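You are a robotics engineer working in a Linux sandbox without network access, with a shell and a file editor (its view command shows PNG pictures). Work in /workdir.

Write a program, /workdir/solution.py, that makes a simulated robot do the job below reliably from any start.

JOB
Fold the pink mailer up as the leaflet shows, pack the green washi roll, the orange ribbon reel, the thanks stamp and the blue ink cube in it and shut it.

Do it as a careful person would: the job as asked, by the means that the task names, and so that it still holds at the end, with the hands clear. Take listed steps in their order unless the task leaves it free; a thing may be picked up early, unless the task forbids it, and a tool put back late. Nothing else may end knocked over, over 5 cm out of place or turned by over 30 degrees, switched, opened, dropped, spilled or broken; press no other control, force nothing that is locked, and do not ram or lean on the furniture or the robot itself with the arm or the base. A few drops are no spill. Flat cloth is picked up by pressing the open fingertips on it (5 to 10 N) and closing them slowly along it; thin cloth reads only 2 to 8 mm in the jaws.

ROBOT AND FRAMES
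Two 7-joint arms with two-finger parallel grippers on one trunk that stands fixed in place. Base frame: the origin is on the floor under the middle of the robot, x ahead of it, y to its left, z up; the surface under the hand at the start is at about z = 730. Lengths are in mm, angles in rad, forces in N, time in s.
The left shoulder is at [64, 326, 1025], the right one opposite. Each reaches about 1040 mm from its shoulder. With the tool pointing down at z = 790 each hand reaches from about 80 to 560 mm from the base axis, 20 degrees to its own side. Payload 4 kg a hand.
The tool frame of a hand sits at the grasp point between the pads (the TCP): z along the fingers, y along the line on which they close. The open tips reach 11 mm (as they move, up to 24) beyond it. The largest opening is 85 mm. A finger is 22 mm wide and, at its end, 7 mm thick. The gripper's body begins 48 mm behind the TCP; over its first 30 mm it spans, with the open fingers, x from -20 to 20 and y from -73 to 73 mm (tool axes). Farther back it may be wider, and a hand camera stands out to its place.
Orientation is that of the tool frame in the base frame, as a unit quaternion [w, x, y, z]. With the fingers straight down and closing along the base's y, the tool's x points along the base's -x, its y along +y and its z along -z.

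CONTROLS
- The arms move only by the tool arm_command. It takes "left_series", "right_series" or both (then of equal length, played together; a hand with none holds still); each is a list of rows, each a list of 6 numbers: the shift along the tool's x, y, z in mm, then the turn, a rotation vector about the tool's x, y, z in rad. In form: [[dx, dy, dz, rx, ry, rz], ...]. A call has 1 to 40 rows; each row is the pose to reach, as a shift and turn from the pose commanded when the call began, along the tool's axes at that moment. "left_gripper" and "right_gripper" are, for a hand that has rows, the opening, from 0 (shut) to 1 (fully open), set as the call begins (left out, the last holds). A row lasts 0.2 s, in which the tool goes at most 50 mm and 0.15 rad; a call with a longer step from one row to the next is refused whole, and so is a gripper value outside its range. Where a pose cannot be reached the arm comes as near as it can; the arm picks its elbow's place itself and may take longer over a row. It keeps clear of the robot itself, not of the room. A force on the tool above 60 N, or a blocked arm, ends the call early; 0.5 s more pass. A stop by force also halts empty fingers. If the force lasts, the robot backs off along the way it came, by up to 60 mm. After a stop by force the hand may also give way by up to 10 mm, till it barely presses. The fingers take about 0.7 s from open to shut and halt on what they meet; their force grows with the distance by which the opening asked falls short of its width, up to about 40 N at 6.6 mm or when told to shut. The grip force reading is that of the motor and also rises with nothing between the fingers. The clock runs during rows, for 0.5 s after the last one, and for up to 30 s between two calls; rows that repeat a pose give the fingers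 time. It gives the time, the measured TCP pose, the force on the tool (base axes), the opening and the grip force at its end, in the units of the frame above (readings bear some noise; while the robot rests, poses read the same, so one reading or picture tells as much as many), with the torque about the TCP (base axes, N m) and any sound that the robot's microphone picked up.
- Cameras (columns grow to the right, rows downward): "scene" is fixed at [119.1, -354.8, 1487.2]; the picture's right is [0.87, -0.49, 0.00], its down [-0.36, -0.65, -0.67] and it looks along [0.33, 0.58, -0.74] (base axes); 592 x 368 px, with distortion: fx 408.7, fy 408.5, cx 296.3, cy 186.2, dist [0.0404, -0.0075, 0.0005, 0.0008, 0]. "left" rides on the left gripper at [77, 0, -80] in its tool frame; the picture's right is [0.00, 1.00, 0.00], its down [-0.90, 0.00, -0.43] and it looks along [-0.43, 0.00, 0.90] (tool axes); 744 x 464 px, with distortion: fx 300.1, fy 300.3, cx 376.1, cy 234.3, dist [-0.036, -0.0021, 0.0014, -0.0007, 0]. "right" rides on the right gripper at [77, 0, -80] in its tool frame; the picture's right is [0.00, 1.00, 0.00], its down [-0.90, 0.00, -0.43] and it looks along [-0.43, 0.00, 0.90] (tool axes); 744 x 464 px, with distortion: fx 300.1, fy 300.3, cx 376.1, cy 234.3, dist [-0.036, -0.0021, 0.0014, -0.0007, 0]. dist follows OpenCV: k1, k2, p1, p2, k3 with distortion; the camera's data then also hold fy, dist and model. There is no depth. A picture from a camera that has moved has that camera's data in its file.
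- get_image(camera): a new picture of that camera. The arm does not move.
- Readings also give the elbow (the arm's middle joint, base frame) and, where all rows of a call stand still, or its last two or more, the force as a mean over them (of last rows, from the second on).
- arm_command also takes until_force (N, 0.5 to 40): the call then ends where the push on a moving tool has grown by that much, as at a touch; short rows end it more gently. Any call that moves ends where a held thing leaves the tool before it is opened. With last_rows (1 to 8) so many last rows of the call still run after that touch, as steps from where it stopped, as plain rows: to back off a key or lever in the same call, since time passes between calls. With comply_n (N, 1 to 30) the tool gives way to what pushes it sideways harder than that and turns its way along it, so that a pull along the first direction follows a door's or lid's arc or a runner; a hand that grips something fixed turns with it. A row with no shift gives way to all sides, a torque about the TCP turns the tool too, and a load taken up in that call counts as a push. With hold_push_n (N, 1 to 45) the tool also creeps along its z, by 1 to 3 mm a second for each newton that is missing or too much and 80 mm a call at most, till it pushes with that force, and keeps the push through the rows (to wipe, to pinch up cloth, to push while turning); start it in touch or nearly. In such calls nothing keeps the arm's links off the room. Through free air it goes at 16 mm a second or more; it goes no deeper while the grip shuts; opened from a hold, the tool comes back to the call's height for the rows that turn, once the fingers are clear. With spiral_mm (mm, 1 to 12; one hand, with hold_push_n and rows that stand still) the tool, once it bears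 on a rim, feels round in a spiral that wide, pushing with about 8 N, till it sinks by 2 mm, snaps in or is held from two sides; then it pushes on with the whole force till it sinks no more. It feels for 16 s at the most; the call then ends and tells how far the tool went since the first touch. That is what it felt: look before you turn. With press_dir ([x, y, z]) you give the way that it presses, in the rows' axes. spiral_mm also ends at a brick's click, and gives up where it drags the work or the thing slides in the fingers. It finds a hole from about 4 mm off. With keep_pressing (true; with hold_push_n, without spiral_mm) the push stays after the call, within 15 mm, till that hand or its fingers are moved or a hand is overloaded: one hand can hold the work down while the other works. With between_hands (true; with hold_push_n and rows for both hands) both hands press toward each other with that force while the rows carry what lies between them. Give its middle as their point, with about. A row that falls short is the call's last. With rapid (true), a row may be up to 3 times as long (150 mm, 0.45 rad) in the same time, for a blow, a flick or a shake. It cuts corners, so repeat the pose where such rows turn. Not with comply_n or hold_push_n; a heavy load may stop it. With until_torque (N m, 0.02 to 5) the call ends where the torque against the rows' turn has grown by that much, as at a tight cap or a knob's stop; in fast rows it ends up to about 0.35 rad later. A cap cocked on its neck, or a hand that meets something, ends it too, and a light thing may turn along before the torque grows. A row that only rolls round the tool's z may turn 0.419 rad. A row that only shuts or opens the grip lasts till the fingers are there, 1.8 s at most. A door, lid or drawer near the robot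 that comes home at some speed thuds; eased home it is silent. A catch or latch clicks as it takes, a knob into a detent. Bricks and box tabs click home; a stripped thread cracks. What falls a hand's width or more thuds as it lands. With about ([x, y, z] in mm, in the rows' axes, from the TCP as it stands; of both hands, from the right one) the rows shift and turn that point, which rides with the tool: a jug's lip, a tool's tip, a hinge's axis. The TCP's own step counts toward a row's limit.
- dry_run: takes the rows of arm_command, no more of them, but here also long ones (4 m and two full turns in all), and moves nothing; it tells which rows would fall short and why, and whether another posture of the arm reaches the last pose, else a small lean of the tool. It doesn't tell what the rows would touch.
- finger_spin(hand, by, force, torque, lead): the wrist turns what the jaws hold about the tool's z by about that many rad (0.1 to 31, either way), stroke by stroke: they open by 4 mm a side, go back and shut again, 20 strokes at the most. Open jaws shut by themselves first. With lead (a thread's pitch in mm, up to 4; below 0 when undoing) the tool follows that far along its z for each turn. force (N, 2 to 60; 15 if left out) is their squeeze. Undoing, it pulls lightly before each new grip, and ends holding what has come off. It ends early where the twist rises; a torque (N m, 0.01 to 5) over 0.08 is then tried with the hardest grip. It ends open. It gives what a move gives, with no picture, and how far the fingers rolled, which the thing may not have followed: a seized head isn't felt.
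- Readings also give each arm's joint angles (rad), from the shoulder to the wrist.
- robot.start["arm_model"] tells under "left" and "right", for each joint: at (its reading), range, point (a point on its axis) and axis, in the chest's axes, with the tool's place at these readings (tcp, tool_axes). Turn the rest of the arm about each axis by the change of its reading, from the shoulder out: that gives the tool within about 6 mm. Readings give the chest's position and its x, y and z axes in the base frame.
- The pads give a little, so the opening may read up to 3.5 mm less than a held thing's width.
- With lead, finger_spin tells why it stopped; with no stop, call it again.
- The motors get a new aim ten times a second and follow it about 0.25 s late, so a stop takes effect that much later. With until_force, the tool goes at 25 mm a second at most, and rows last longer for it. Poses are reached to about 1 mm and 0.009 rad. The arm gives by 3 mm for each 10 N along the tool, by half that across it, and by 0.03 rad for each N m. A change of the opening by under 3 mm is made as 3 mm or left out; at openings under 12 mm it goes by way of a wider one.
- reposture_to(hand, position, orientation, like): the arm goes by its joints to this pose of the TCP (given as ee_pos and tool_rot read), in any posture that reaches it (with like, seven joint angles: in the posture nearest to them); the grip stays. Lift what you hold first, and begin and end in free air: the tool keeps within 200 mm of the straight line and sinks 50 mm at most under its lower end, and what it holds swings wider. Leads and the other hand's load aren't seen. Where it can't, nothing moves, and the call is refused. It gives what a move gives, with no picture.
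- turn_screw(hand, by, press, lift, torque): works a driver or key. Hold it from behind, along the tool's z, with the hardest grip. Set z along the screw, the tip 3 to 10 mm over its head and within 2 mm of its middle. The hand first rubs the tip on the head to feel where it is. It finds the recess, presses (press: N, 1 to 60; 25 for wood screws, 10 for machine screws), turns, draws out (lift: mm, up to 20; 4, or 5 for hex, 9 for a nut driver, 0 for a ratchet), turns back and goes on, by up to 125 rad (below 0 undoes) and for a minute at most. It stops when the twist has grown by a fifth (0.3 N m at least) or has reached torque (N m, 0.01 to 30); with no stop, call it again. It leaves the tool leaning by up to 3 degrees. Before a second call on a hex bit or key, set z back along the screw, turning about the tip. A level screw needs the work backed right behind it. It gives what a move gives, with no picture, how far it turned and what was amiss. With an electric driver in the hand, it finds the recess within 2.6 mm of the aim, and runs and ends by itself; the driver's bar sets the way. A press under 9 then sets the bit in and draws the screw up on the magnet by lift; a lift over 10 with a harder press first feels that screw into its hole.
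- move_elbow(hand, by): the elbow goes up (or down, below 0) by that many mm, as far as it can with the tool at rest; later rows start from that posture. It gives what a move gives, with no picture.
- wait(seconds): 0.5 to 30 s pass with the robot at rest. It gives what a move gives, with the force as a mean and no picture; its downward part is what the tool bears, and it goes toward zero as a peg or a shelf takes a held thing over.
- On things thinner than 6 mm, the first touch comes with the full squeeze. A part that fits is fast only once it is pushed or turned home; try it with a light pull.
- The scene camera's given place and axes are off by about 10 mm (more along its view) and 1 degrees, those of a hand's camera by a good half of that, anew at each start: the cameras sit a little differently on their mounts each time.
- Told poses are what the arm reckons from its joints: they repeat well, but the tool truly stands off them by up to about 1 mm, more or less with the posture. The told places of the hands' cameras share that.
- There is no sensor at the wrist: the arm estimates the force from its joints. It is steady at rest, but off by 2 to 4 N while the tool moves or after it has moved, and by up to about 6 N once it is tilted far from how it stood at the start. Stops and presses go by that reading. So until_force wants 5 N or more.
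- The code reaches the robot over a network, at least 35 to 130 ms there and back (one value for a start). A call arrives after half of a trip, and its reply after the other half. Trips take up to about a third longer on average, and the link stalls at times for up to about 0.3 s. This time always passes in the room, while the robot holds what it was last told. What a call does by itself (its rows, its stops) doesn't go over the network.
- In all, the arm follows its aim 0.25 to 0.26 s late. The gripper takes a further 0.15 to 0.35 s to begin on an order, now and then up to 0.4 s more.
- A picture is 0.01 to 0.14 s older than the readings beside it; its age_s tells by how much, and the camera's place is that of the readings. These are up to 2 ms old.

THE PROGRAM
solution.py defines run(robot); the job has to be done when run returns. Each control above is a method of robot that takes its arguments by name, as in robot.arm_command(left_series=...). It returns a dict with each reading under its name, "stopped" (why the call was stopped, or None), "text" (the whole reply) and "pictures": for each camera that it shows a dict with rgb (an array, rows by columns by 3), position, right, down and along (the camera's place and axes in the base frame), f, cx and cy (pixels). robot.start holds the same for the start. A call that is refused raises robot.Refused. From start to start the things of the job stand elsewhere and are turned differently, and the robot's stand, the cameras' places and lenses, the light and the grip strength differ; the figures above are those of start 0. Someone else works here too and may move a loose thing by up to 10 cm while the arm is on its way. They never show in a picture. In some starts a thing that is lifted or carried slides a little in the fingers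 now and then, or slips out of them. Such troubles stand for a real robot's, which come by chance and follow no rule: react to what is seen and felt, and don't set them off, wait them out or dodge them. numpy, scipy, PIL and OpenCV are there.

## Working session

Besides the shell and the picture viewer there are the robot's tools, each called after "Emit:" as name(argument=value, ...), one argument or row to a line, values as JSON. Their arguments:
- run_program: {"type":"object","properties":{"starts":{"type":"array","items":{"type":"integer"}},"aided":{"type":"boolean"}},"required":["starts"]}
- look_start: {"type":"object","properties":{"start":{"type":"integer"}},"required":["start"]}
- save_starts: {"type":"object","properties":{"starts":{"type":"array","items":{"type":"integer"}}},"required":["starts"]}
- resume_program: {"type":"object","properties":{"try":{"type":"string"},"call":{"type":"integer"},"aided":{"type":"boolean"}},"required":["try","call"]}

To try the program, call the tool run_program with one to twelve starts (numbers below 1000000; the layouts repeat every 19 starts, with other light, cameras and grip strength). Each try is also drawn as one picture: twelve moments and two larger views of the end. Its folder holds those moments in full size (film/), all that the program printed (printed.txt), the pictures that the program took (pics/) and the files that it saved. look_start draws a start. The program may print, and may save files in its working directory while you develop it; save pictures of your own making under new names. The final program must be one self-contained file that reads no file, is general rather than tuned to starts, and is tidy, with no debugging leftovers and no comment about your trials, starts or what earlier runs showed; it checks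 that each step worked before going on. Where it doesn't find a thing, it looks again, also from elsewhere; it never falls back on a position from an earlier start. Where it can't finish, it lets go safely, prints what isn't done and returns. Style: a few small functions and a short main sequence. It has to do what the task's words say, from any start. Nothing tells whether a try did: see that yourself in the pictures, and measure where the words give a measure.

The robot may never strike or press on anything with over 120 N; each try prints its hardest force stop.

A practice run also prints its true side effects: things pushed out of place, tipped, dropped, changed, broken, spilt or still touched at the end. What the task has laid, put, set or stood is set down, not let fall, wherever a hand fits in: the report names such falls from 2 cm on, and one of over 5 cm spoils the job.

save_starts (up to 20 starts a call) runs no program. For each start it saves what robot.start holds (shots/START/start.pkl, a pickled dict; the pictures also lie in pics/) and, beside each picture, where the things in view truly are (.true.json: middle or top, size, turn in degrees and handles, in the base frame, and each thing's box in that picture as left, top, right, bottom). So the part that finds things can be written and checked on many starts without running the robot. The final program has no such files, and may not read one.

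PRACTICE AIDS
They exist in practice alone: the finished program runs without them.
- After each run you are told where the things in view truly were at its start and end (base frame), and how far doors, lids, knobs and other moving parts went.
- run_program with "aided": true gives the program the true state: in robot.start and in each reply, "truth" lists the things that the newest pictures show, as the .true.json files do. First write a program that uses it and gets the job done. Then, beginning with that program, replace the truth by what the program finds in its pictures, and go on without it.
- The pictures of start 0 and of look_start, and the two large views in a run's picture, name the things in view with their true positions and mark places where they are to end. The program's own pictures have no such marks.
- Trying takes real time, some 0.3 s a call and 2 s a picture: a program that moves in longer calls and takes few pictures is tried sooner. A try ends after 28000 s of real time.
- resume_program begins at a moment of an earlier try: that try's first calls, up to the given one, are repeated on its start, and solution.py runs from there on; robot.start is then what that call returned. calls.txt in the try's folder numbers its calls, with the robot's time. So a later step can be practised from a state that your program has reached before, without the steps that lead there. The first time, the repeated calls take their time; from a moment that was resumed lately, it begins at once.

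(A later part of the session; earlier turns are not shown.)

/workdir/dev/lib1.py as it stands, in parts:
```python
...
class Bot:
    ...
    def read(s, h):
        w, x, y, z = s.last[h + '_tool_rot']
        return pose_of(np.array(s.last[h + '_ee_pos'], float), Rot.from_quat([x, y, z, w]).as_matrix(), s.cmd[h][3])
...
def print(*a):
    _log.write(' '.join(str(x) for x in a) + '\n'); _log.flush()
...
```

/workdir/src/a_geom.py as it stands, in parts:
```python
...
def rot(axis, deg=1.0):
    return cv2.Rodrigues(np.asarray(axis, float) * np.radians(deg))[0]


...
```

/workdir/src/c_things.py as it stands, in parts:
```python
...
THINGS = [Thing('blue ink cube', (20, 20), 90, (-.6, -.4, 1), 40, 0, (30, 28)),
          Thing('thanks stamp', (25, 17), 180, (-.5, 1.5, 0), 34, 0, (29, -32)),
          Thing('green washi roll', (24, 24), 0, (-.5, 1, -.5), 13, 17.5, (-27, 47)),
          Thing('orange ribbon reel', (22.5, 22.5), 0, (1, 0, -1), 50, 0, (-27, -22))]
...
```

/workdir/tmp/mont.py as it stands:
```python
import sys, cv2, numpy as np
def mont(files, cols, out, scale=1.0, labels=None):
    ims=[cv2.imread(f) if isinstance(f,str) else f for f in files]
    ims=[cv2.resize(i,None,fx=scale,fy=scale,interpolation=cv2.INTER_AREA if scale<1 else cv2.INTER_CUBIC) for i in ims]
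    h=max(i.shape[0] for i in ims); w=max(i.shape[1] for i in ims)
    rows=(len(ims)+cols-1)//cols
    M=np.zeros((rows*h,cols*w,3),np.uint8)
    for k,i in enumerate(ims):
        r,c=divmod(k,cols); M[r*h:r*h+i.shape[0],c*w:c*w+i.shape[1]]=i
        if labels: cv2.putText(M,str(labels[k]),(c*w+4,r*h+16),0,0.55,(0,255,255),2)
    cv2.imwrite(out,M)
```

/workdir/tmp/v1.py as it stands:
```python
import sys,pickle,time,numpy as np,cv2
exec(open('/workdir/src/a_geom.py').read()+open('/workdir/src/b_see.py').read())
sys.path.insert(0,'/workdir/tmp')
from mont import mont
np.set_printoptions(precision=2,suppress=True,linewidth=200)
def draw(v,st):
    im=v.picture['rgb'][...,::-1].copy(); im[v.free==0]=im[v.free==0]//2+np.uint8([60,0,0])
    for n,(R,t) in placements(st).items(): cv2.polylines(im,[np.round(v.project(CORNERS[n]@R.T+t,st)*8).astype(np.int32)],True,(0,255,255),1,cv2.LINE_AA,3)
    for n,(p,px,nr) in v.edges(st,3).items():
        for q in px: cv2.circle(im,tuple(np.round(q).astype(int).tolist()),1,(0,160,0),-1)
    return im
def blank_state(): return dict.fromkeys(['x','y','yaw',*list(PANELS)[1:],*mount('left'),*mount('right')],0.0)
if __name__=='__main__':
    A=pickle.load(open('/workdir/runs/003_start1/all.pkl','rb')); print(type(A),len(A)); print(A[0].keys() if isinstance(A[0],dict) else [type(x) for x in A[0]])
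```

```bash
cd /workdir && for r in 037 044 045 046 ; do echo == $r; cut -c1-220 runs/${r}_start0/log.txt | sed 's/q\[[^]]*\]//g' | head -48; done
```

```text
== 037
[start] t=155 l:(0,171,119) e(0,0,0) F(0,0,0) w43 r:(7,-14,5) e(-1,-2,9) F(-3,-5,26) | box(0,0,1) y0 t0 F=69 B=63 LFe=71 LBe=69 RFe=74 RBe=70 Li=59 
[held] t=163 l:(4,14,4) e(-2,-1,8) F(-4,-1,25) r:(-33,-172,121) e(-0,-0,0) F(-0,2,-1) | box(0,0,1) y0 t0 lid=8 Lo=24 
[pushed] t=168 l:(4,14,4) e(-2,-1,8) F(-4,-1,24) r:(1,-234,0) e(-3,-7,5) F(-6,-13,14) | box(0,0,1) y0 t0 
[lift45] t=172 r:(2,-211,46) e(-1,-3,2) F(-1,-6,7) | box(0,3,1) y0 t0 Rt=14 Ri=34 
[lift84] t=176 r:(1,-161,57) e(-0,0,2) F(-1,0,7) | box(0,3,1) y0 t0 Rt=7 Ri=94 
[lift120] t=179 r:(1,-126,28) e(-1,-0,1) F(-2,-1,3) | box(0,3,1) y0 t0 RBe=73 Rt=8 Ri=142 
[off] t=180 l:(5,17,4) e(-1,2,8) F(-4,2,25) r:(-1,-225,85) e(0,0,0) F(-1,2,1) | box(0,3,1) y0 t0 RBe=70 Rt=1 Ri=72 
[at] t=182 r:(-0,-179,38) e(-0,0,0) F(-0,1,0) w43 | box(1,-0,1) y0 t0 Ro=1 
[pinch] t=184 r:(-0,-178,38) e(-0,1,-0) F(0,2,2) w3 | box(1,-0,1) y0 t0 Ri=72 
  TEXT ['right hand out of reach, approached as far as the arm can: row 9 (row 9: the arm would meet the other arm; short by 8.0 mm and 0.07 rad)']
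STOPPED None
[lift] t=186 l:(5,13,4) e(-1,1,8) F(-3,-0,24)  r:(-0,-133,91) e(0,0,-1) F(0,1,-3) w3  | box(1,-1,1) y0 t0 Ro=51 Ri=54 
[down] t=188 r:(-0,-164,70) e(0,0,0) F(-3,3,-0) w3 | box(1,-1,1) y0 t0 Ro=27 Rt=0 Ri=57 
[let go] t=190 r:(1,-164,68) e(1,-0,-1) F(-1,1,0) w43 | box(1,-1,1) y0 t0 Ro=22 Ri=59 
[rest] t=191 r:(1,-172,118) e(1,-1,-1) F(-2,2,-1) w43 | box(1,-1,1) y0 t0 
[ready] t=193 l:(4,14,4) e(-1,1,8) F(-2,-1,26)  r:(1,-146,36) e(1,0,-2) F(-0,1,1) w85  | box(0,0,1) y0 t0 
[under] t=194 r:(1,-111,36) e(1,-1,-1) F(1,-3,-1) w85 | box(0,0,1) y0 t0 Ro=20 Ri=71 
[o98] t=197 r:(1,-57,76) e(1,-2,0) F(-2,-3,1) w85 | box(0,0,1) y0 t0 F=67 B=59 RFe=100 RBe=98 Ro=94 Ri=69 
[rest] t=199 r:(1,-150,118) e(1,-1,-1) F(-0,4,-2) w85 | box(0,0,1) y0 t0 RFe=74 RBe=70 Ro=44 
[high] t=208 l:(-2,110,115) e(0,0,0) F(0,-0,-1) | box(-1,1,1) y0 t0 
[over] t=210 l:(0,111,66) e(-0,0,-0) F(-0,0,-0) w85 | box(-1,1,1) y0 t0 
[on] t=211 l:(2,111,52) e(1,2,4) F(1,1,6) w87 | box(-1,1,1) y0 t0 LFe=70 LBe=67 
[o75] t=214 l:(2,109,51) e(1,2,2) F(0,2,5) w87 r:(22,-100,68) e(2,-1,-1) F(-2,0,-1) w44 | box(0,1,1) y1 t0 RFe=84 RBe=82 Lo=23 Ro=74 Rt=2 Ri=78 
[w72] t=216 l:(1,106,52) e(1,1,3) F(-0,1,4) w72 | box(0,0,1) y0 t0 LFe=74 LBe=70 RFe=85 RBe=84 Ro=72 Ri=81 
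[w58] t=217 l:(0,101,51) e(0,1,2) F(1,1,4) w58 | box(0,0,1) y0 t0 LFe=80 LBe=76 RBe=86 
[w44] t=219 l:(0,98,49) e(0,1,3) F(-0,2,6) w42 | box(0,0,1) y0 t0 LFe=85 LBe=80 RBe=87 Lo=22 
[w32] t=221 l:(1,94,46) e(1,1,4) F(-2,-1,10) w32 | box(0,0,2) y0 t0 LFe=88 LBe=84 RFe=89 RBe=88 
[wedge] t=225 l:(0,94,46) e(0,1,4) F(-2,-0,10) w32  r:(26,-80,29) e(2,-2,3) F(-1,-1,6) w45  | box(0,0,1) y0 t0 B=89 RFe=90 RBe=90 Ro=90 Rt=9 Ri=130 
[w32] t=227 r:(24,-85,25) e(1,-1,-1) F(-2,3,1) w32 | box(0,0,1) y0 t0 Rt=12 Ri=140 
[w22] t=228 r:(24,-90,26) e(2,-1,-1) F(-1,5,-0) w24 | box(1,-2,1) y0 t0 LFe=87 Rt=24 Ri=135 
[w14] t=230 r:(23,-94,27) e(1,-1,-1) F(-1,5,-0) w17 | box(1,-2,1) y-1 t0 LBe=82 Rt=39 Ri=130 
[w0] t=232 r:(24,-97,26) e(2,-2,-1) F(-1,-1,-0) w9 | box(1,-2,1) y-1 t0 Rt=57 Ri=122 
[loose] t=235 r:(23,-95,26) e(1,0,-1) F(1,3,-2) w14 | box(1,-2,2) y-1 t0 Rt=48 Ri=124 
[palm] t=236 r:(24,-95,18) e(2,-1,10) F(-4,-2,17) w15 | box(-0,-2,1) y-1 t0 Rt=51 Ri=122 
[shut] t=238 r:(24,-98,17) e(2,-3,11) F(-6,-3,20) w9 | box(1,-2,1) y-1 t0 Rt=57 
[down] t=238 r:(24,-98,17) e(2,-3,14) F(-5,-4,23) w9 | box(1,-2,1) y-1 t0 Rt=58 Ri=121 
[down] t=240 r:(24,-97,17) e(2,-3,17) F(-8,-7,26) w9 | box(1,-2,1) y-1 t0 Rt=60 Ri=120 
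[down] t=240 r:(25,-97,17) e(3,-3,20) F(-7,-6,32) w9 | box(1,-2,1) y-1 t0 Rt=61 Ri=119 
[down] t=242 r:(25,-97,17) e(3,-2,23) F(-12,-12,37) w9 | box(1,-2,1) y-1 t0 Rt=62 Ri=118 
[down] t=243 r:(26,-96,16) e(4,-2,25) F(-7,-10,43) w9 | box(1,-1,1) y-1 t0 LBe=83 Rt=64 Ri=116 
[eased] t=243 r:(24,-96,16) e(2,-2,1) F(-1,1,5) w9 | box(1,-1,2) y-1 t0 LFe=88 Rt=65 Ri=115 
== 044
[start] t=311 l:(37,155,94) e(0,0,0) F(-2,-1,-1) w62 r:(24,-95,17) e(0,0,0) F(-1,2,0) w9 | box(0,0,3) y0 t0 F=90 B=90 RFe=90 Lo=90 Lt=78 Li=101 Ro=90 Rt=87 Ri=94 Lw=95 
[dragged] t=314 l:(-40,224,135) e(-0,-0,0) F(-0,-1,-2) w62  r:(22,-95,16) e(0,-1,-1) F(1,4,-1) w9  | box(0,0,2) y0 t0 lid=6 
[gripped] t=321 l:(-27,95,36) e(1,-0,-0) F(-0,-0,-1) w10 r:(22,-95,15) e(0,-1,-1) F(0,3,-2) w9 | box(0,0,2) y0 t0 LFe=90 Li=102 
[let go] t=324 r:(-19,-171,130) e(1,-1,0) F(-0,2,0) w22 | box(0,0,2) y0 t0 Rt=86 
[at tuck] t=333 l:(-28,95,36) e(1,-0,-1) F(0,-0,-1) w10  r:(48,-43,213) e(0,-1,0) F(-1,2,-0) w51  | box(0,0,2) y0 t0 
[pinch] t=335 l:(-28,95,36) e(1,-0,-0) F(0,-1,-1) w10 r:(48,-43,213) e(0,-1,1) F(-1,2,-0) w3 | box(0,0,2) y0 t0 
[twist] t=338 l:(-28,94,36) e(1,-1,-0) F(2,-0,-0) w10 r:(31,-44,203) e(-0,-2,1) F(-2,2,-1) w3 | box(0,-1,2) y0 t0 tuck=49 
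  TEXT ["right hand out of reach, approached as far as the arm can: row 6 (row 6: the arm would meet the robot's body; short by 4.0 mm and 0.105 rad)"]
STOPPED None
[twist] t=341 l:(-28,95,36) e(1,-0,-0) F(2,-1,-0) w10  r:(27,-44,195) e(-1,1,-1) F(-2,2,-2) w3  | box(0,0,2) y0 t0 lid=8 tuck=70 Lt=78 
  TEXT ["right hand out of reach, approached as far as the arm can: row 1 (row 1: the arm would meet the robot's body; short by 6.0 mm and 0.122 rad)"]
STOPPED None
[back] t=342 l:(-28,95,36) e(1,-0,-0) F(2,-1,-0) w10 r:(27,-44,195) e(-1,1,-1) F(-2,2,-2) w3 | box(0,0,2) y0 t0 B=89 
[rest] t=347 l:(-28,95,36) e(0,-0,-1) F(-0,-0,-1) w10 r:(-30,-210,149) e(-0,0,-1) F(0,3,0) w34 | box(0,0,2) y0 t0 B=90 lid=10 tuck=37 
[behind] t=349 l:(-28,95,36) e(0,-0,-1) F(-0,-2,-0) w10  r:(104,-130,96) e(-1,1,-1) F(-1,1,-1) w44  | box(0,0,2) y0 t0 
[w90] t=351 l:(-28,96,36) e(0,1,-0) F(-1,1,-0) w10 r:(40,-96,96) e(-0,-1,-1) F(2,-1,-1) w44 | box(-1,0,3) y0 t1 Rw=84 
[in] t=352 l:(-27,95,36) e(1,0,-1) F(-1,2,-0) w10 r:(41,-76,95) e(-0,1,-1) F(-1,-1,1) w44 | box(0,0,2) y0 t1 Li=103 Rw=115 
[in] t=354 l:(-28,95,36) e(0,-0,-0) F(1,-0,-1) w10 r:(44,-56,96) e(-0,0,-0) F(-2,-0,0) w40 | box(0,0,2) y0 t0 B=90 lid=8 Rw=139 
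[w30] t=355 l:(-28,95,36) e(0,-0,-0) F(0,0,1) w10 r:(46,-57,97) e(-0,1,-1) F(0,3,1) w30 | box(0,0,1) y0 t0 lid=7 Rw=145 
[w20] t=356 l:(-28,95,36) e(-0,-0,-1) F(-2,-0,-0) w10 r:(52,-58,97) e(0,0,-1) F(-0,3,2) w18 | box(-1,0,2) y0 t0 Rw=159 
[w10] t=358 l:(-28,95,36) e(0,0,-1) F(-1,1,-0) w10 r:(56,-58,97) e(-0,1,-1) F(-0,1,-1) w10 | box(-1,0,2) y0 t0 Rw=172 
[w0] t=359 l:(-28,95,36) e(-0,0,-1) F(-2,2,-1) w10 r:(58,-58,98) e(-0,-0,-1) F(1,-0,1) w8 | box(-2,0,2) y-1 t0 lid=1 
[w20] t=360 l:(-27,95,36) e(1,-0,-0) F(1,0,1) w10 r:(53,-57,97) e(-1,1,-1) F(0,2,1) w20 | box(0,-1,2) y0 t0 lid=6 Rw=158 
[w44] t=362 l:(-27,95,36) e(1,-0,-0) F(2,-1,-0) w10 r:(41,-56,96) e(-0,0,-1) F(1,0,-1) w44 | box(0,0,2) y0 t0 lid=8 Rw=135 
[w62] t=363 l:(-28,95,36) e(0,-0,-0) F(0,-0,0) w10 r:(32,-53,93) e(-1,1,-1) F(1,3,1) w62 | box(0,0,2) y0 t0 Rw=110 
[rest] t=364 l:(-28,95,36) e(0,-0,-0) F(-0,-0,-1) w10 r:(32,-153,93) e(-0,0,-1) F(-1,2,2) w62 | box(0,0,2) y0 t0 Rw=90 
[left wall] t=368 l:(-49,229,160) e(1,-1,0) F(-0,-1,-0) w30 r:(33,-153,93) e(-0,0,-1) F(-0,0,1) w62 | box(-1,0,1) y0 t0 Lt=76 
[over] t=372 l:(-48,229,160) e(1,-1,0) F(-1,-1,-0) w30  r:(26,11,232) e(-1,1,-0) F(-0,3,2) w44  | box(0,0,1) y0 t0 
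[in] t=373 l:(-48,229,161) e(1,-1,1) F(-1,-1,-0) w30 r:(30,11,198) e(-0,1,6) F(-1,2,9) w45 | box(6,-1,3) y1 t2 lid=9 tuck=35 
[seated] t=375 l:(-48,229,160) e(1,-1,0) F(-1,-2,-0) w30  r:(28,11,166) e(-1,1,3) F(-0,3,4) w45  | box(25,-1,46) y1 t45 lid=76 tuck=0 
[lid22] t=376 l:(-48,229,160) e(1,-1,0) F(-1,-1,-1) w30 r:(11,11,157) e(-1,1,2) F(0,-1,2) w45 | box(22,-1,43) y1 t41 lid=79 tuck=3 
[lid40] t=378 l:(-48,229,160) e(1,-1,0) F(-1,-1,-1) w30 r:(-15,11,135) e(-1,1,0) F(0,2,2) w45 | box(51,-1,1) y0 t0 lid=57 tuck=2 Ri=94 
[lid56] t=379 l:(-48,229,160) e(1,-1,0) F(-1,-1,-1) w30 r:(-31,11,111) e(-1,1,0) F(-1,3,1) w44 | box(45,0,1) y0 t0 lid=66 tuck=9 
[lid69] t=380 l:(-48,229,160) e(1,-1,0) F(-1,-1,-1) w30 r:(-39,11,88) e(-1,0,-0) F(0,3,0) w44 | box(42,-1,1) y0 t0 lid=74 tuck=14 
[lid80] t=382 l:(-48,229,160) e(1,-1,0) F(-2,-1,-1) w30  r:(-66,11,84) e(-1,1,0) F(3,2,1) w45  | box(20,-1,1) y0 t0 B=91 lid=80 tuck=-11 
[lid93] t=383 l:(-48,229,160) e(1,-1,0) F(-2,-1,-1) w30 r:(-66,11,65) e(-0,1,6) F(-2,2,10) w45 | box(21,0,1) y0 t0 lid=88 tuck=-19 
  TEXT ['stopped in row 3 (right hand): the held thing left the tool; the commanded pose is now the measured one']
STOPPED stopped in row 3 (right hand): the held thing left the tool; the commanded pose is now the measured one
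[done] t=386 l:(-48,229,160) e(-0,-0,0) F(-1,-2,-1) w30 r:(-87,-10,159) e(0,0,0) F(-1,2,-1) w44 | box(0,-9,1) y-1 t0 lid=53 tuck=-3 
== 045
[start] t=324 l:(-28,95,36) e(0,0,0) F(0,-0,-1) w10 r:(-19,-172,130) e(0,0,0) F(-0,2,0) w22 | box(0,0,2) y0 t0 F=90 B=90 RFe=90 Lo=90 Lt=78 Li=102 Ro=90 Rt=86 Lw=95 
[at tuck] t=335 l:(-28,95,36) e(0,0,-0) F(-1,-0,-0) w10  el(257,154,1353) r:(49,-48,214) e(0,0,-1) F(-0,2,-2) w51  el(280,-132,1324) | box(0,0,2) 
[pinch] t=336 l:(-28,95,36) e(0,0,-0) F(-0,-0,-0) w10 r:(49,-47,214) e(-0,1,-1) F(-1,2,-1) w3 | box(0,0,2) y0 t0 
[twist] t=339 l:(-27,95,36) e(0,-0,0) F(0,-2,1) w10  el(257,153,1352) r:(30,-48,203) e(-0,0,-0) F(-2,4,-2) w3  el(240,-65,1298) | box(0,-1,2) y0 t
[twist] t=342 l:(-28,95,36) e(0,0,-0) F(1,-1,0) w10  el(257,154,1353) r:(27,-47,179) e(-0,1,-1) F(-1,3,0) w3  el(332,-34,1149) | box(0,0,1) y0 t0 
[back] t=345 l:(-27,94,36) e(0,-0,0) F(0,-1,-0) w10 r:(29,-48,201) e(-0,-0,-1) F(-0,3,-1) w3 | box(0,-1,2) y0 t0 tuck=55 Ri=94 
[rest] t=350 l:(-28,95,36) e(0,0,0) F(-0,0,-0) w10 r:(-11,-189,140) e(-1,1,-0) F(-0,4,-1) w34 | box(0,0,2) y0 t0 tuck=53 
[behind] t=352 l:(-27,95,36) e(0,-0,0) F(1,-1,-1) w10  el(256,153,1352) r:(107,-130,96) e(-1,1,-1) F(1,1,-0) w44  el(389,-270,1281) | box(0,0,2) y
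[w90] t=354 l:(-28,96,36) e(-0,1,0) F(-2,2,-1) w10 r:(42,-96,96) e(-0,-1,-0) F(1,-2,-0) w44 | box(-1,0,3) y0 t1 B=90 lid=10 Rw=84 
[in] t=355 l:(-27,95,36) e(0,1,-0) F(-1,2,-1) w10 r:(43,-76,96) e(-1,0,-1) F(1,-0,-0) w44 | box(0,0,2) y0 t0 Rw=115 
[in] t=356 l:(-27,95,36) e(0,0,-0) F(-1,0,-1) w10 r:(46,-56,97) e(-1,0,0) F(-1,-0,1) w40 | box(1,0,2) y0 t0 lid=8 Lt=78 Li=103 Rw=140 
[w30] t=358 l:(-27,95,36) e(0,0,-0) F(0,-0,-0) w10 r:(49,-57,96) e(-1,0,-1) F(-2,2,1) w30 | box(1,0,2) y1 t0 B=90 lid=6 Rw=144 
[w20] t=360 l:(-28,95,36) e(-0,0,0) F(-1,2,-1) w10 r:(55,-58,97) e(1,-0,-1) F(-1,-1,-0) w18 | box(0,0,2) y0 t0 lid=5 Rw=158 
[w10] t=361 l:(-28,95,36) e(0,0,0) F(0,2,-0) w10 r:(59,-58,97) e(-1,-0,-1) F(-0,0,-3) w10 | box(0,0,2) y0 t0 Rw=170 
[w0] t=363 l:(-28,95,36) e(-1,0,0) F(-0,1,-0) w10 r:(61,-58,98) e(-1,-0,-1) F(-1,0,-1) w8 | box(-1,0,2) y0 t0 lid=1 Rw=172 
[w20] t=364 l:(-27,95,36) e(0,-0,-0) F(2,-1,-1) w10 r:(55,-57,97) e(-1,1,-1) F(-2,2,2) w21 | box(1,0,2) y0 t0 lid=6 LFe=90 Rw=157 
[w44] t=366 l:(-28,95,36) e(0,0,-0) F(1,0,-0) w10 r:(44,-56,95) e(-1,-0,-1) F(0,1,-0) w45 | box(0,0,2) y0 t0 lid=7 Rw=133 
[w62] t=367 l:(-28,95,36) e(0,-0,-0) F(0,-0,-0) w10 r:(34,-53,93) e(-1,0,-1) F(-1,2,0) w62 | box(0,0,2) y0 t0 Rw=108 
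[rest] t=368 l:(-28,95,36) e(-0,0,0) F(-1,1,-1) w10 r:(35,-154,93) e(-1,-0,-1) F(0,2,0) w62 | box(0,0,2) y0 t0 Rw=84 
[over] t=371 l:(-28,95,36) e(-0,0,0) F(0,-1,-1) w10  el(257,154,1353) r:(42,11,224) e(-0,1,-1) F(0,2,0) w44  el(279,-164,1344) | box(0,0,2) y0 t0 
[in] t=372 l:(-28,95,36) e(0,0,-0) F(1,-2,-0) w10 r:(29,11,195) e(-1,0,0) F(-1,1,3) w44 | box(0,0,2) y0 t0 lid=12 tuck=72 
[seated] t=374 l:(-28,95,36) e(0,0,-0) F(1,-2,-0) w10  el(257,154,1353) r:(35,11,169) e(-1,0,1) F(-2,-0,4) w44  el(370,-149,1244) | box(0,0,2) y0 
[left wall] t=378 l:(-49,229,159) e(1,-1,-1) F(-2,-2,-1) w30 r:(35,11,169) e(-2,0,1) F(-2,1,3) w44 | box(0,0,3) y0 t1 lid=11 Lt=76 
[lid22] t=380 l:(-49,229,160) e(1,-1,0) F(-1,-2,-1) w30 r:(10,10,156) e(-1,-0,1) F(0,3,4) w44 | box(5,0,1) y0 t0 B=91 lid=24 
[lid40] t=381 l:(-49,229,160) e(1,-1,0) F(-1,-1,-1) w30 r:(-14,10,135) e(-1,0,0) F(1,1,1) w44 | box(5,0,1) y0 t0 lid=40 Rw=87 
[lid56] t=383 l:(-49,229,160) e(1,-1,0) F(-0,-1,-2) w30 r:(-31,10,110) e(-1,-0,-0) F(1,3,1) w44 | box(7,0,1) y0 t0 lid=56 tuck=101 Rw=88 
[lid69] t=384 l:(-49,229,160) e(1,-1,0) F(-0,-1,-2) w30 r:(-39,10,88) e(-0,-1,-0) F(0,2,3) w44 | box(11,-1,1) y-1 t0 lid=70 tuck=94 
[lid80] t=386 l:(-49,229,160) e(1,-1,0) F(-1,-1,-2) w30  el(255,320,1398) r:(-66,11,84) e(-1,1,0) F(1,3,2) w44  el(320,-181,1320) | box(-5,0,1) y-
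[lid93] t=387 l:(-49,229,160) e(1,-1,0) F(-0,-1,-2) w30 r:(-66,11,67) e(1,1,8) F(-3,0,14) w44 | box(-4,0,1) y-1 t0 F=91 lid=87 tuck=47 Rw=89 
[done] t=388 l:(-49,229,160) e(1,-1,0) F(-0,-1,-1) w30 r:(-87,-10,159) e(-1,-1,0) F(1,1,1) w44 | box(-14,-5,1) y0 t0 lid=46 tuck=51 
== 046
[start] t=368 l:(-28,95,36) e(0,0,0) F(-1,1,-1) w10 r:(35,-154,93) e(0,0,0) F(0,2,1) w62 | box(0,0,2) y0 t0 F=90 LFe=90 Lo=90 Lt=77 Li=103 Ro=90 Rt=85 Ri=94 Lw=95 Rw=84 
[backstop] t=378 l:(72,7,30) e(-0,-0,-0) F(-1,-1,-1) w60  el(448,348,1186) r:(-10,-169,260) e(0,1,0) F(0,2,-0) w39  el(205,-274,1416) | box(0,0,1)
[over] t=380 l:(72,8,30) e(-0,0,-0) F(-2,-0,-1) w60  el(448,348,1186) r:(47,12,229) e(0,2,1) F(0,2,1) w39  el(280,-163,1342) | box(0,0,1) y0 t0 tu
[in] t=381 l:(72,7,30) e(-0,-0,-0) F(-2,-0,-0) w60 r:(36,11,199) e(-0,1,1) F(-1,1,2) w39 | box(0,0,1) y0 t0 lid=12 tuck=64 
[seated] t=382 l:(72,7,30) e(0,0,-0) F(-1,-1,-2) w60  el(448,348,1186) r:(40,11,173) e(-2,1,4) F(-2,2,6) w39  el(381,-148,1228) | box(0,0,2) y0 t1
[lid22] t=384 l:(72,7,30) e(-0,-0,-0) F(-2,-1,-0) w60 r:(11,12,162) e(-2,2,3) F(-1,2,6) w39 | box(0,0,1) y0 t0 B=90 lid=26 tuck=106 
[lid40] t=386 l:(73,8,30) e(1,0,0) F(1,-1,0) w60 r:(-17,11,139) e(-3,1,1) F(-4,3,4) w39 | box(1,0,1) y0 t0 lid=44 Rw=88 
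[lid56] t=387 l:(73,7,30) e(1,-0,0) F(1,-0,0) w60 r:(-36,11,114) e(0,0,0) F(-4,1,2) w39 | box(2,0,1) y1 t0 lid=60 tuck=103 
[lid69] t=388 l:(74,7,30) e(1,-0,0) F(3,-1,-0) w60 r:(-40,10,90) e(-1,0,-0) F(-4,-0,4) w39 | box(2,0,1) y1 t0 lid=73 tuck=110 Rw=89 
[lid80] t=390 l:(72,7,30) e(-0,-0,-0) F(-1,-1,-0) w60  el(448,348,1186) r:(-53,10,86) e(0,0,0) F(0,2,0) w39  el(307,-174,1327) | box(-7,1,1) y1 t0
[lid93] t=391 l:(72,7,30) e(-0,0,-0) F(-1,-1,-0) w60 r:(-58,10,63) e(1,0,1) F(1,3,3) w39 | box(-9,1,1) y1 t0 F=89 B=91 lid=91 tuck=89 
[done] t=392 l:(72,7,30) e(-0,0,-0) F(-0,-1,-0) w60 r:(-79,-11,162) e(0,-1,-0) F(-0,3,-1) w39 | box(-10,0,1) y1 t0 
[done] t=394 l:(93,7,142) e(1,-0,-0) F(-1,1,-1) w60 r:(-79,-11,162) e(0,-0,-1) F(-0,2,-1) w39 | box(-10,0,1) y1 t0 
[end] t=406 l:(93,7,141) e(0,-0,-1) F(-1,1,-0) w60 r:(-79,-11,162) e(0,-0,-1) F(-0,2,-1) w39 | box(-10,0,1) y1 t0 
```

```bash
cd /workdir && cat > tmp/i1.py <<'E'
exec(open('/workdir/tmp/v1.py').read().split("if __name__")[0]+open('/workdir/src/c_things.py').read())
import json
for i in range(19):
    S=pickle.load(open(f'shots/{i}/start.pkl','rb')); T={}
    for k in ('scene','right','left'):
        j=json.load(open(f'shots/{i}/pics/000_{k}.true.json'))
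        for t in (j if isinstance(j,list) else j.get('things',j)): T[t['name']]=t
    if i==0:
        for n,t in T.items():
            if 'pink mailer ' not in n: print({k:v for k,v in t.items() if k!='box'})
    m=T['pink mailer']; tr=[t for n,t in T.items() if 'tray' in n][0]
    out=f"{i:2} m({m['centre'][0]:.0f},{m['centre'][1]:.0f},{m['yaw']+90:.0f}) tray({tr['centre'][0]:.0f},{tr['centre'][1]:.0f},{tr['yaw']:.0f})"
    for th in THINGS:
        t=T[th.name]; c=np.array(t['centre']); l=rot(Z,-tr['yaw'])@(c-tr['centre'])
        out+=f" | {c[0]:.0f},{c[1]:.0f}"+(f",{t['yaw']:.0f}" if th.repeat else '')+f" [{l[0]:.0f},{l[1]:.0f}]"
    print(out)
E
python tmp/i1.py
```

```text
{'name': 'pink mailer', 'centre': [412.0, 252.0, 731.0], 'size': [196.0, 128.0, 3.0], 'yaw': -63.0, 'tilt': 0, 'foot_top_z': [730.0, 733.0]}
{'name': 'green washi roll', 'centre': [314.0, -5.0, 743.0], 'size': [49.0, 47.0, 18.0], 'yaw': 75.0, 'tilt': 0, 'foot_top_z': [734.0, 752.0]}
{'name': 'orange ribbon reel', 'centre': [387.0, -114.0, 743.0], 'size': [50.0, 50.0, 18.0], 'yaw': -125.0, 'tilt': 0, 'foot_top_z': [734.0, 752.0]}
{'name': 'thanks stamp', 'centre': [291.0, -88.0, 743.0], 'size': [50.0, 34.0, 19.0], 'yaw': -99.0, 'tilt': 0, 'foot_top_z': [734.0, 753.0]}
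{'name': 'blue ink cube', 'centre': [410.0, -31.0, 743.0], 'size': [40.0, 40.0, 18.0], 'yaw': -111.0, 'tilt': 0, 'foot_top_z': [734.0, 752.0]}
{'name': 'teal t-shirt', 'centre': [588.0, -250.0, 763.0], 'corners': [[476.0, -214.0, 742.0], [571.0, -329.0, 800.0], [682.0, -309.0, 734.0], [653.0, -151.0, 741.0]], 'top_z': 834.0, 'own_corners': [[509.0, -197.0, 732.0], [684.0, -177.0, 735.0], [655.0, -245.0, 731.0], [566.0, -253.0, 731.0]], 'lies_open': 0.18, 'neck': [652.0, -267.0, 732.0]}Traceback (most recent call last):
  File "/workdir/tmp/i1.py", line 11, in <module>
    m=T['pink mailer']; tr=[t for n,t in T.items() if 'tray' in n][0]
                           ~~~~~~~~~~~~~~~~~~~~~~~~~~~~~~~~~~~~~~~^^^
IndexError: list index out of range
```

View /workdir/start0/pics/000_right.png

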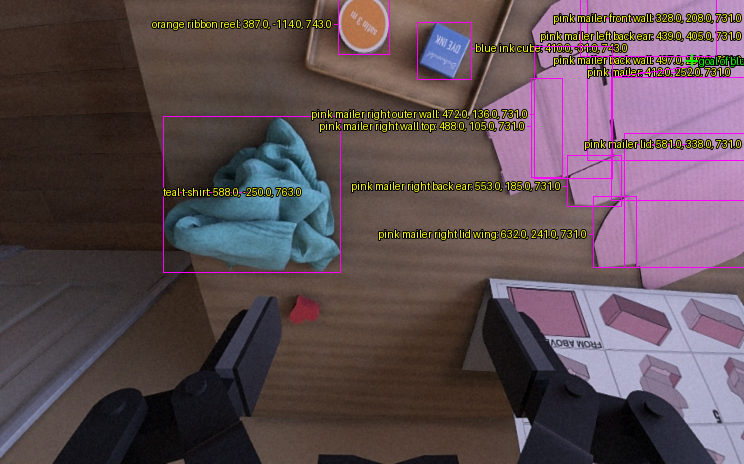

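```bash
cd /workdir && cat > tmp/i1.py <<'E'
exec(open('/workdir/tmp/v1.py').read().split("if __name__")[0]+open('/workdir/src/c_things.py').read())
import json
for i in range(19):
    S=pickle.load(open(f'shots/{i}/start.pkl','rb')); T={}
    for k in ('scene','right','left'):
        j=json.load(open(f'shots/{i}/pics/000_{k}.true.json'))
        for t in (j if isinstance(j,list) else j.get('things',j)): T[t['name']]=t
    m=T['pink mailer']
    out=f"{i:2} m({m['centre'][0]:.0f},{m['centre'][1]:.0f},{m['yaw']+90:.0f})"
    for th in THINGS:
        t=T[th.name]; c=np.array(t['centre'])
        out+=f" | {c[0]:.0f},{c[1]:.0f}"+(f",{t['yaw']:.0f}" if th.repeat else '')+f" d{np.hypot(c[0]-61,c[1]+332):.0f}"
    print(out, [int(x) for x in T['teal t-shirt']['centre']] if 'teal t-shirt' in T else '', np.round(S['left_ee_pos']), np.round(S['right_ee_pos']))
E
python tmp/i1.py; python - <<'E'
import sys; sys.path.insert(0,'/workdir/tmp')
from mont import mont
mont([f'/workdir/shots/{i}/pics/000_scene.png' for i in range(12)],3,'/workdir/tmp/m.png',1.0,list(range(12)))
E
```

```text
 0 m(412,252,27) | 410,-31,-111 d461 | 291,-88,-99 d335 | 314,-5 d413 | 387,-114 d392 [588, -250, 763] [ 472.  268. 1021.] [ 534.  -97. 1017.]
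 1 m(462,262,2) | 524,-39,-90 d548 | 434,-135,-78 d422 | 425,-50 d460 | 533,-125 d515  [ 522.  346. 1001.] [ 518. -166. 1017.]
 2 m(407,174,-18) | 463,-155,-99 d439 | 359,-236,-87 d313 | 363,-150 d353 | 459,-241 d408  [ 516.  170. 1040.] [ 420. -187. 1067.]
 3 m(415,193,15) | 441,-95,-82 d448 | 364,-202,-70 d330 | 344,-119 d354 | 461,-179 d428  [ 511.  185. 1001.] [ 493. -229. 1062.]
 4 m(439,280,-12) | 604,-45,-101 d614 | 496,-121,-89 d483 | 504,-35 d533 | 596,-130 d572 [638, -299, 763] [544. 302. 993.] [ 514. -175. 1026.]
 5 m(460,176,-8) | 414,-189,-5 d381 | 503,-287,7 d444 | 417,-289 d359 | 500,-187 d462 [688, -349, 763] [534. 100. 967.] [ 549. -302.  990.]
 6 m(405,230,6) | 280,-214,82 d249 | 383,-132,94 d379 | 380,-218 d339 | 283,-128 d301 [588, -250, 763] [ 506.  200. 1024.] [ 497. -221. 1012.]
 7 m(380,278,11) | 288,-90,15 d332 | 405,-152,27 d388 | 324,-183 d302 | 369,-59 d412  [ 526.  281. 1000.] [ 453.  -77. 1058.]
 8 m(396,229,-15) | 438,-114,-105 d435 | 325,-182,-93 d304 | 339,-98 d363 | 424,-199 d387 [588, -349, 763] [ 532.  308. 1013.] [ 561. -280.  972.]
 9 m(407,60,-19) | 340,-271,-16 d286 | 407,-384,-4 d350 | 322,-369 d264 | 425,-286 d367  [459.  22. 985.] [ 407. -472.  971.]
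10 m(436,158,-19) | 327,-198,-1 d298 | 421,-291,11 d362 | 335,-298 d276 | 412,-191 d378 [638, -399, 763] [537.  87. 990.] [ 540. -379.  995.]
11 m(369,222,-6) | 317,-215,87 d281 | 413,-124,99 d409 | 417,-210 d376 | 313,-129 d324 [588, -349, 763] [ 484.  246. 1051.] [ 495. -222. 1040.]
12 m(400,142,32) | 427,-139,-96 d414 | 326,-225,-84 d286 | 327,-139 d329 | 426,-225 d380 [588, -400, 763] [ 448.  104. 1035.] [ 488. -240.  999.]
13 m(391,138,-29) | 426,-160,-93 d403 | 331,-251,-81 d282 | 327,-165 d314 | 431,-246 d380 [588, -400, 763] [ 537.   82. 1024.] [ 529. -289.  987.]
14 m(355,267,9) | 400,-85,12 d419 | 514,-153,24 d487 | 432,-180 d401 | 482,-58 d502  [577. 292. 976.] [ 448. -104. 1048.]
15 m(390,147,-15) | 285,-207,15 d257 | 401,-269,27 d346 | 321,-300 d262 | 365,-176 d342 [588, -399, 763] [535.  96. 995.] [ 507. -372. 1042.]
16 m(354,119,-7) | 415,-207,-92 d375 | 321,-299,-80 d262 | 315,-214 d280 | 420,-293 d361 [588, -450, 763] [538.  82. 981.] [ 458. -429. 1047.]
17 m(503,195,-11) | 458,-244,168 d407 | 382,-136,-180 d376 | 468,-145 d448 | 373,-236 d326 [688, -350, 763] [ 446.  115. 1051.] [ 497. -218.  972.]
18 m(418,205,-31) | 434,-106,-101 d436 | 327,-183,-89 d305 | 334,-98 d360 | 427,-192 d392 [588, -350, 763] [ 510.  187. 1048.] [ 560. -284.  976.]
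```

View /workdir/tmp/m.png

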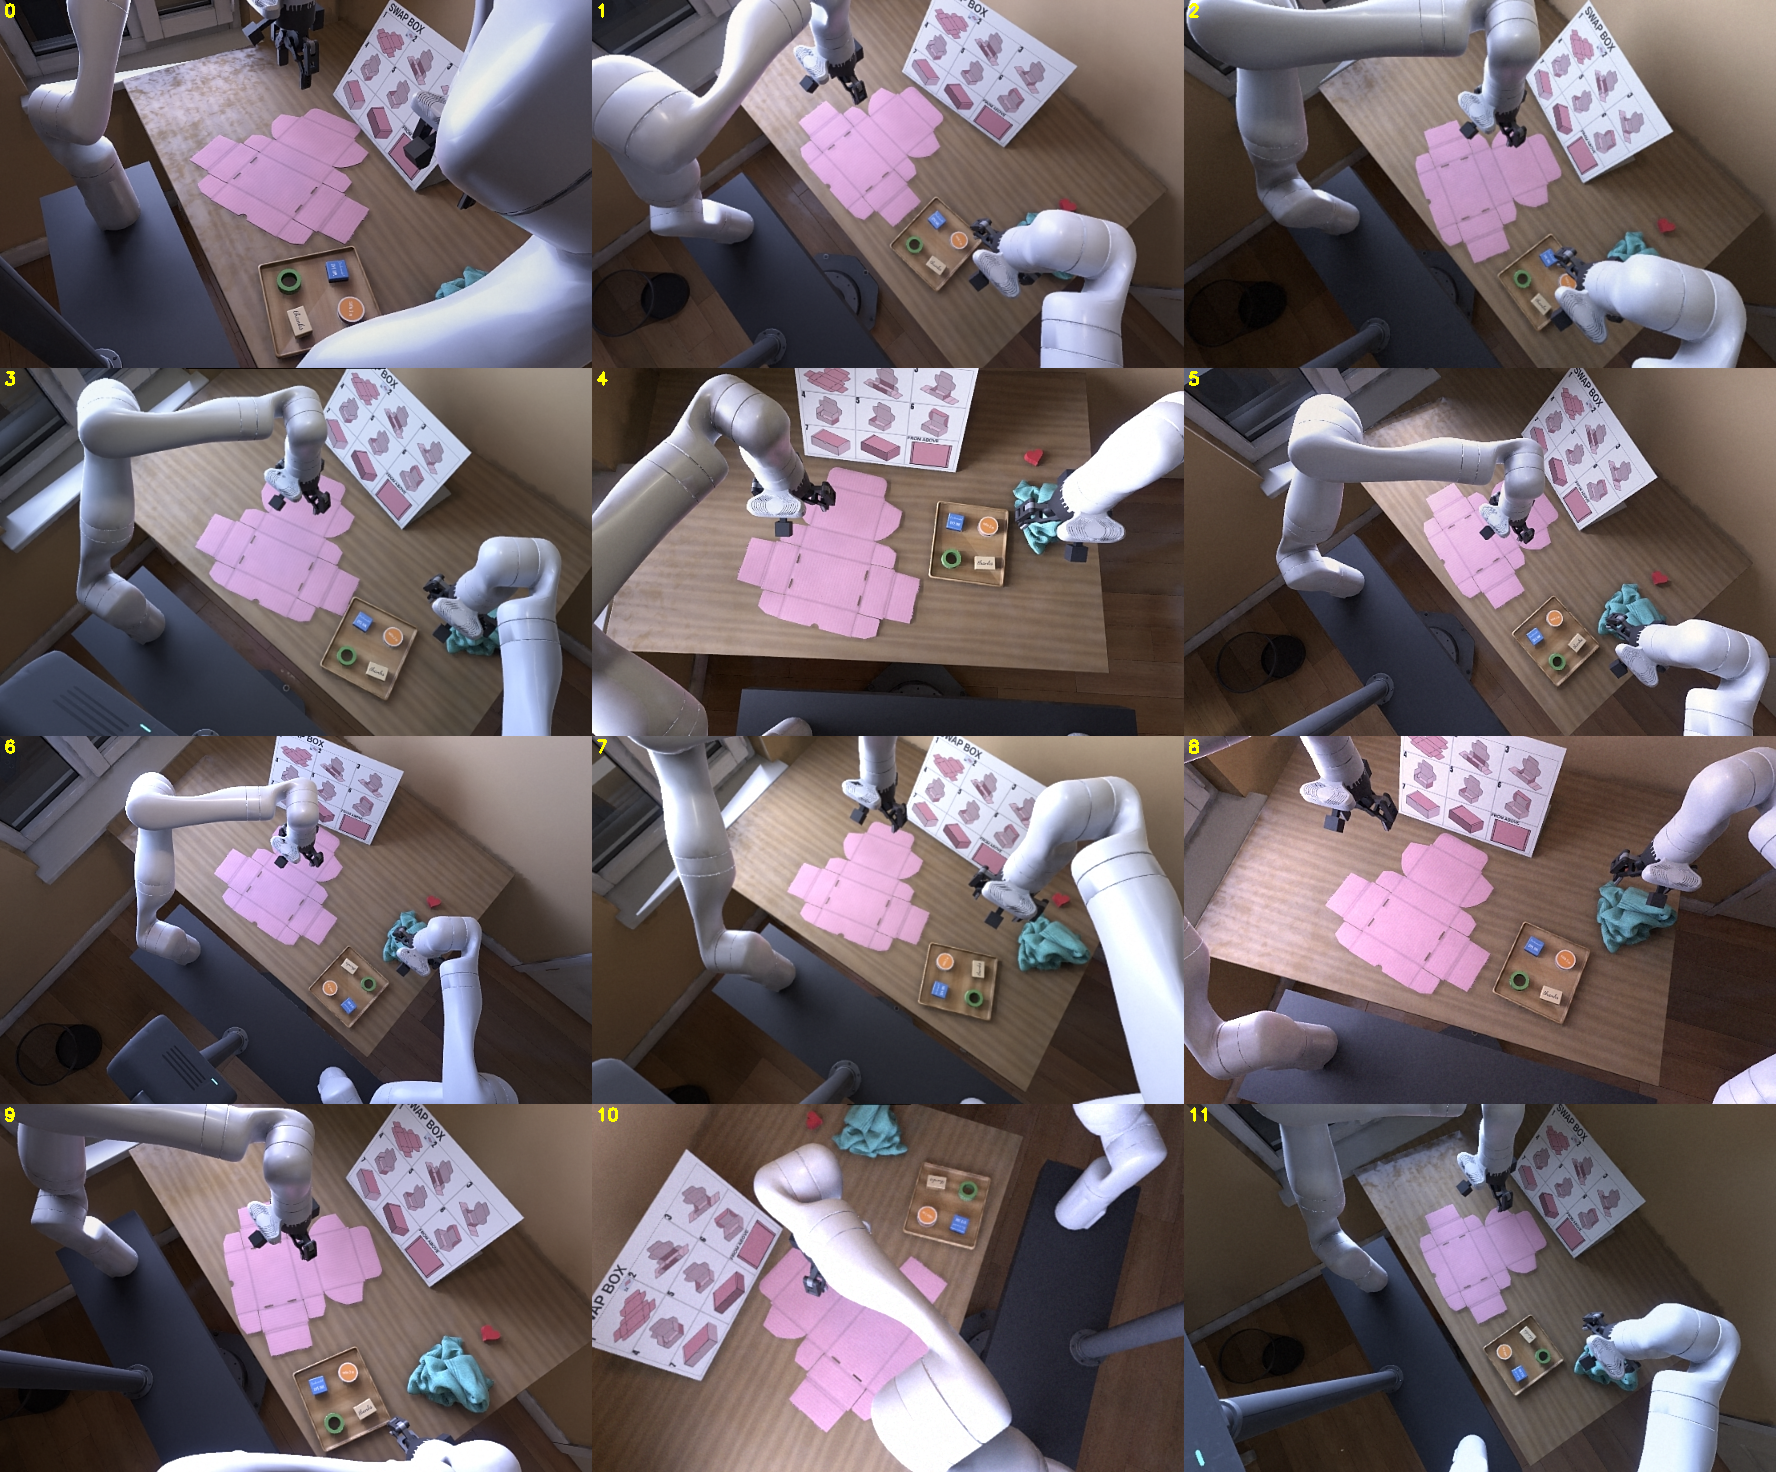

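```bash
cd /workdir && ls runs/046_start0 runs/046_start0/pics | head -40; tail -5 runs/046_start0/calls.txt | cut -c1-250; python - <<'E'
import pickle
r=pickle.load(open('/workdir/runs/046_start0/end.pkl','rb')); print(r.keys()); print(r['text'][:1500]); print({k:v for k,v in r['pictures']['scene'].items() if k!='rgb'})
print([ (t['name'],t.get('now')) for t in r['truth']])
E
python --version; du -sh runs; df -h /workdir | tail -1
```

```text
runs/046_start0:
calls.txt
done.pkl
done.png
end.pkl
end.png
film
film.png
lid69.pkl
lid69.png
log.txt
pics
printed.txt
seated.pkl
seated.png
solution.py

runs/046_start0/pics:
226_scene.json
226_scene.png
232_right.json
232_right.png
238_right.json
238_right.png
242_right.json
242_right.png
244_scene.json
244_scene.png
247_scene.json
247_scene.png
193 394.1 s arm_command
194 394.2 s get_image
195 399.9 s wait
196 405.5 s wait
197 405.6 s get_image
dict_keys(['stopped', 'text', 'taken', 'truth', 'pictures'])
taken
{'position': array([ 119.1, -354.8, 1487.2]), 'right': array([ 0.8729, -0.4878,  0.    ]), 'down': array([-0.3633, -0.65  , -0.6674]), 'along': array([ 0.3256,  0.5826, -0.7447]), 'f': 408.7, 'cx': 296.3, 'cy': 186.2, 'fy': 408.5, 'dist': array([ 0.0404, -0.0075,  0.0005,  0.0008,  0.    ]), 'model': 'radial', 'age_s': 0.105}
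[('pink mailer', None), ('orange ribbon reel', None), ('blue ink cube', None), ('pink mailer back wall', 91.2), ('pink mailer lid', 90.9), ('pink mailer front wall', 89.2), ('pink mailer tuck flap', 88.7), ('pink mailer right wall top', 84.9), ('pink mailer left wall top', 75.7), ('pink mailer right lid wing', 89.1), ('pink mailer right inner wall', 94.4), ('pink mailer left lid wing', 94.9), ('pink mailer left inner wall', 103.4), ('pink mailer left outer wall', 89.7), ('pink mailer left front ear', 89.6), ('box leaflet', None)]
Python 3.13.15
477M	runs
/dev/vda        252G  1.9G   80G   3% /
```

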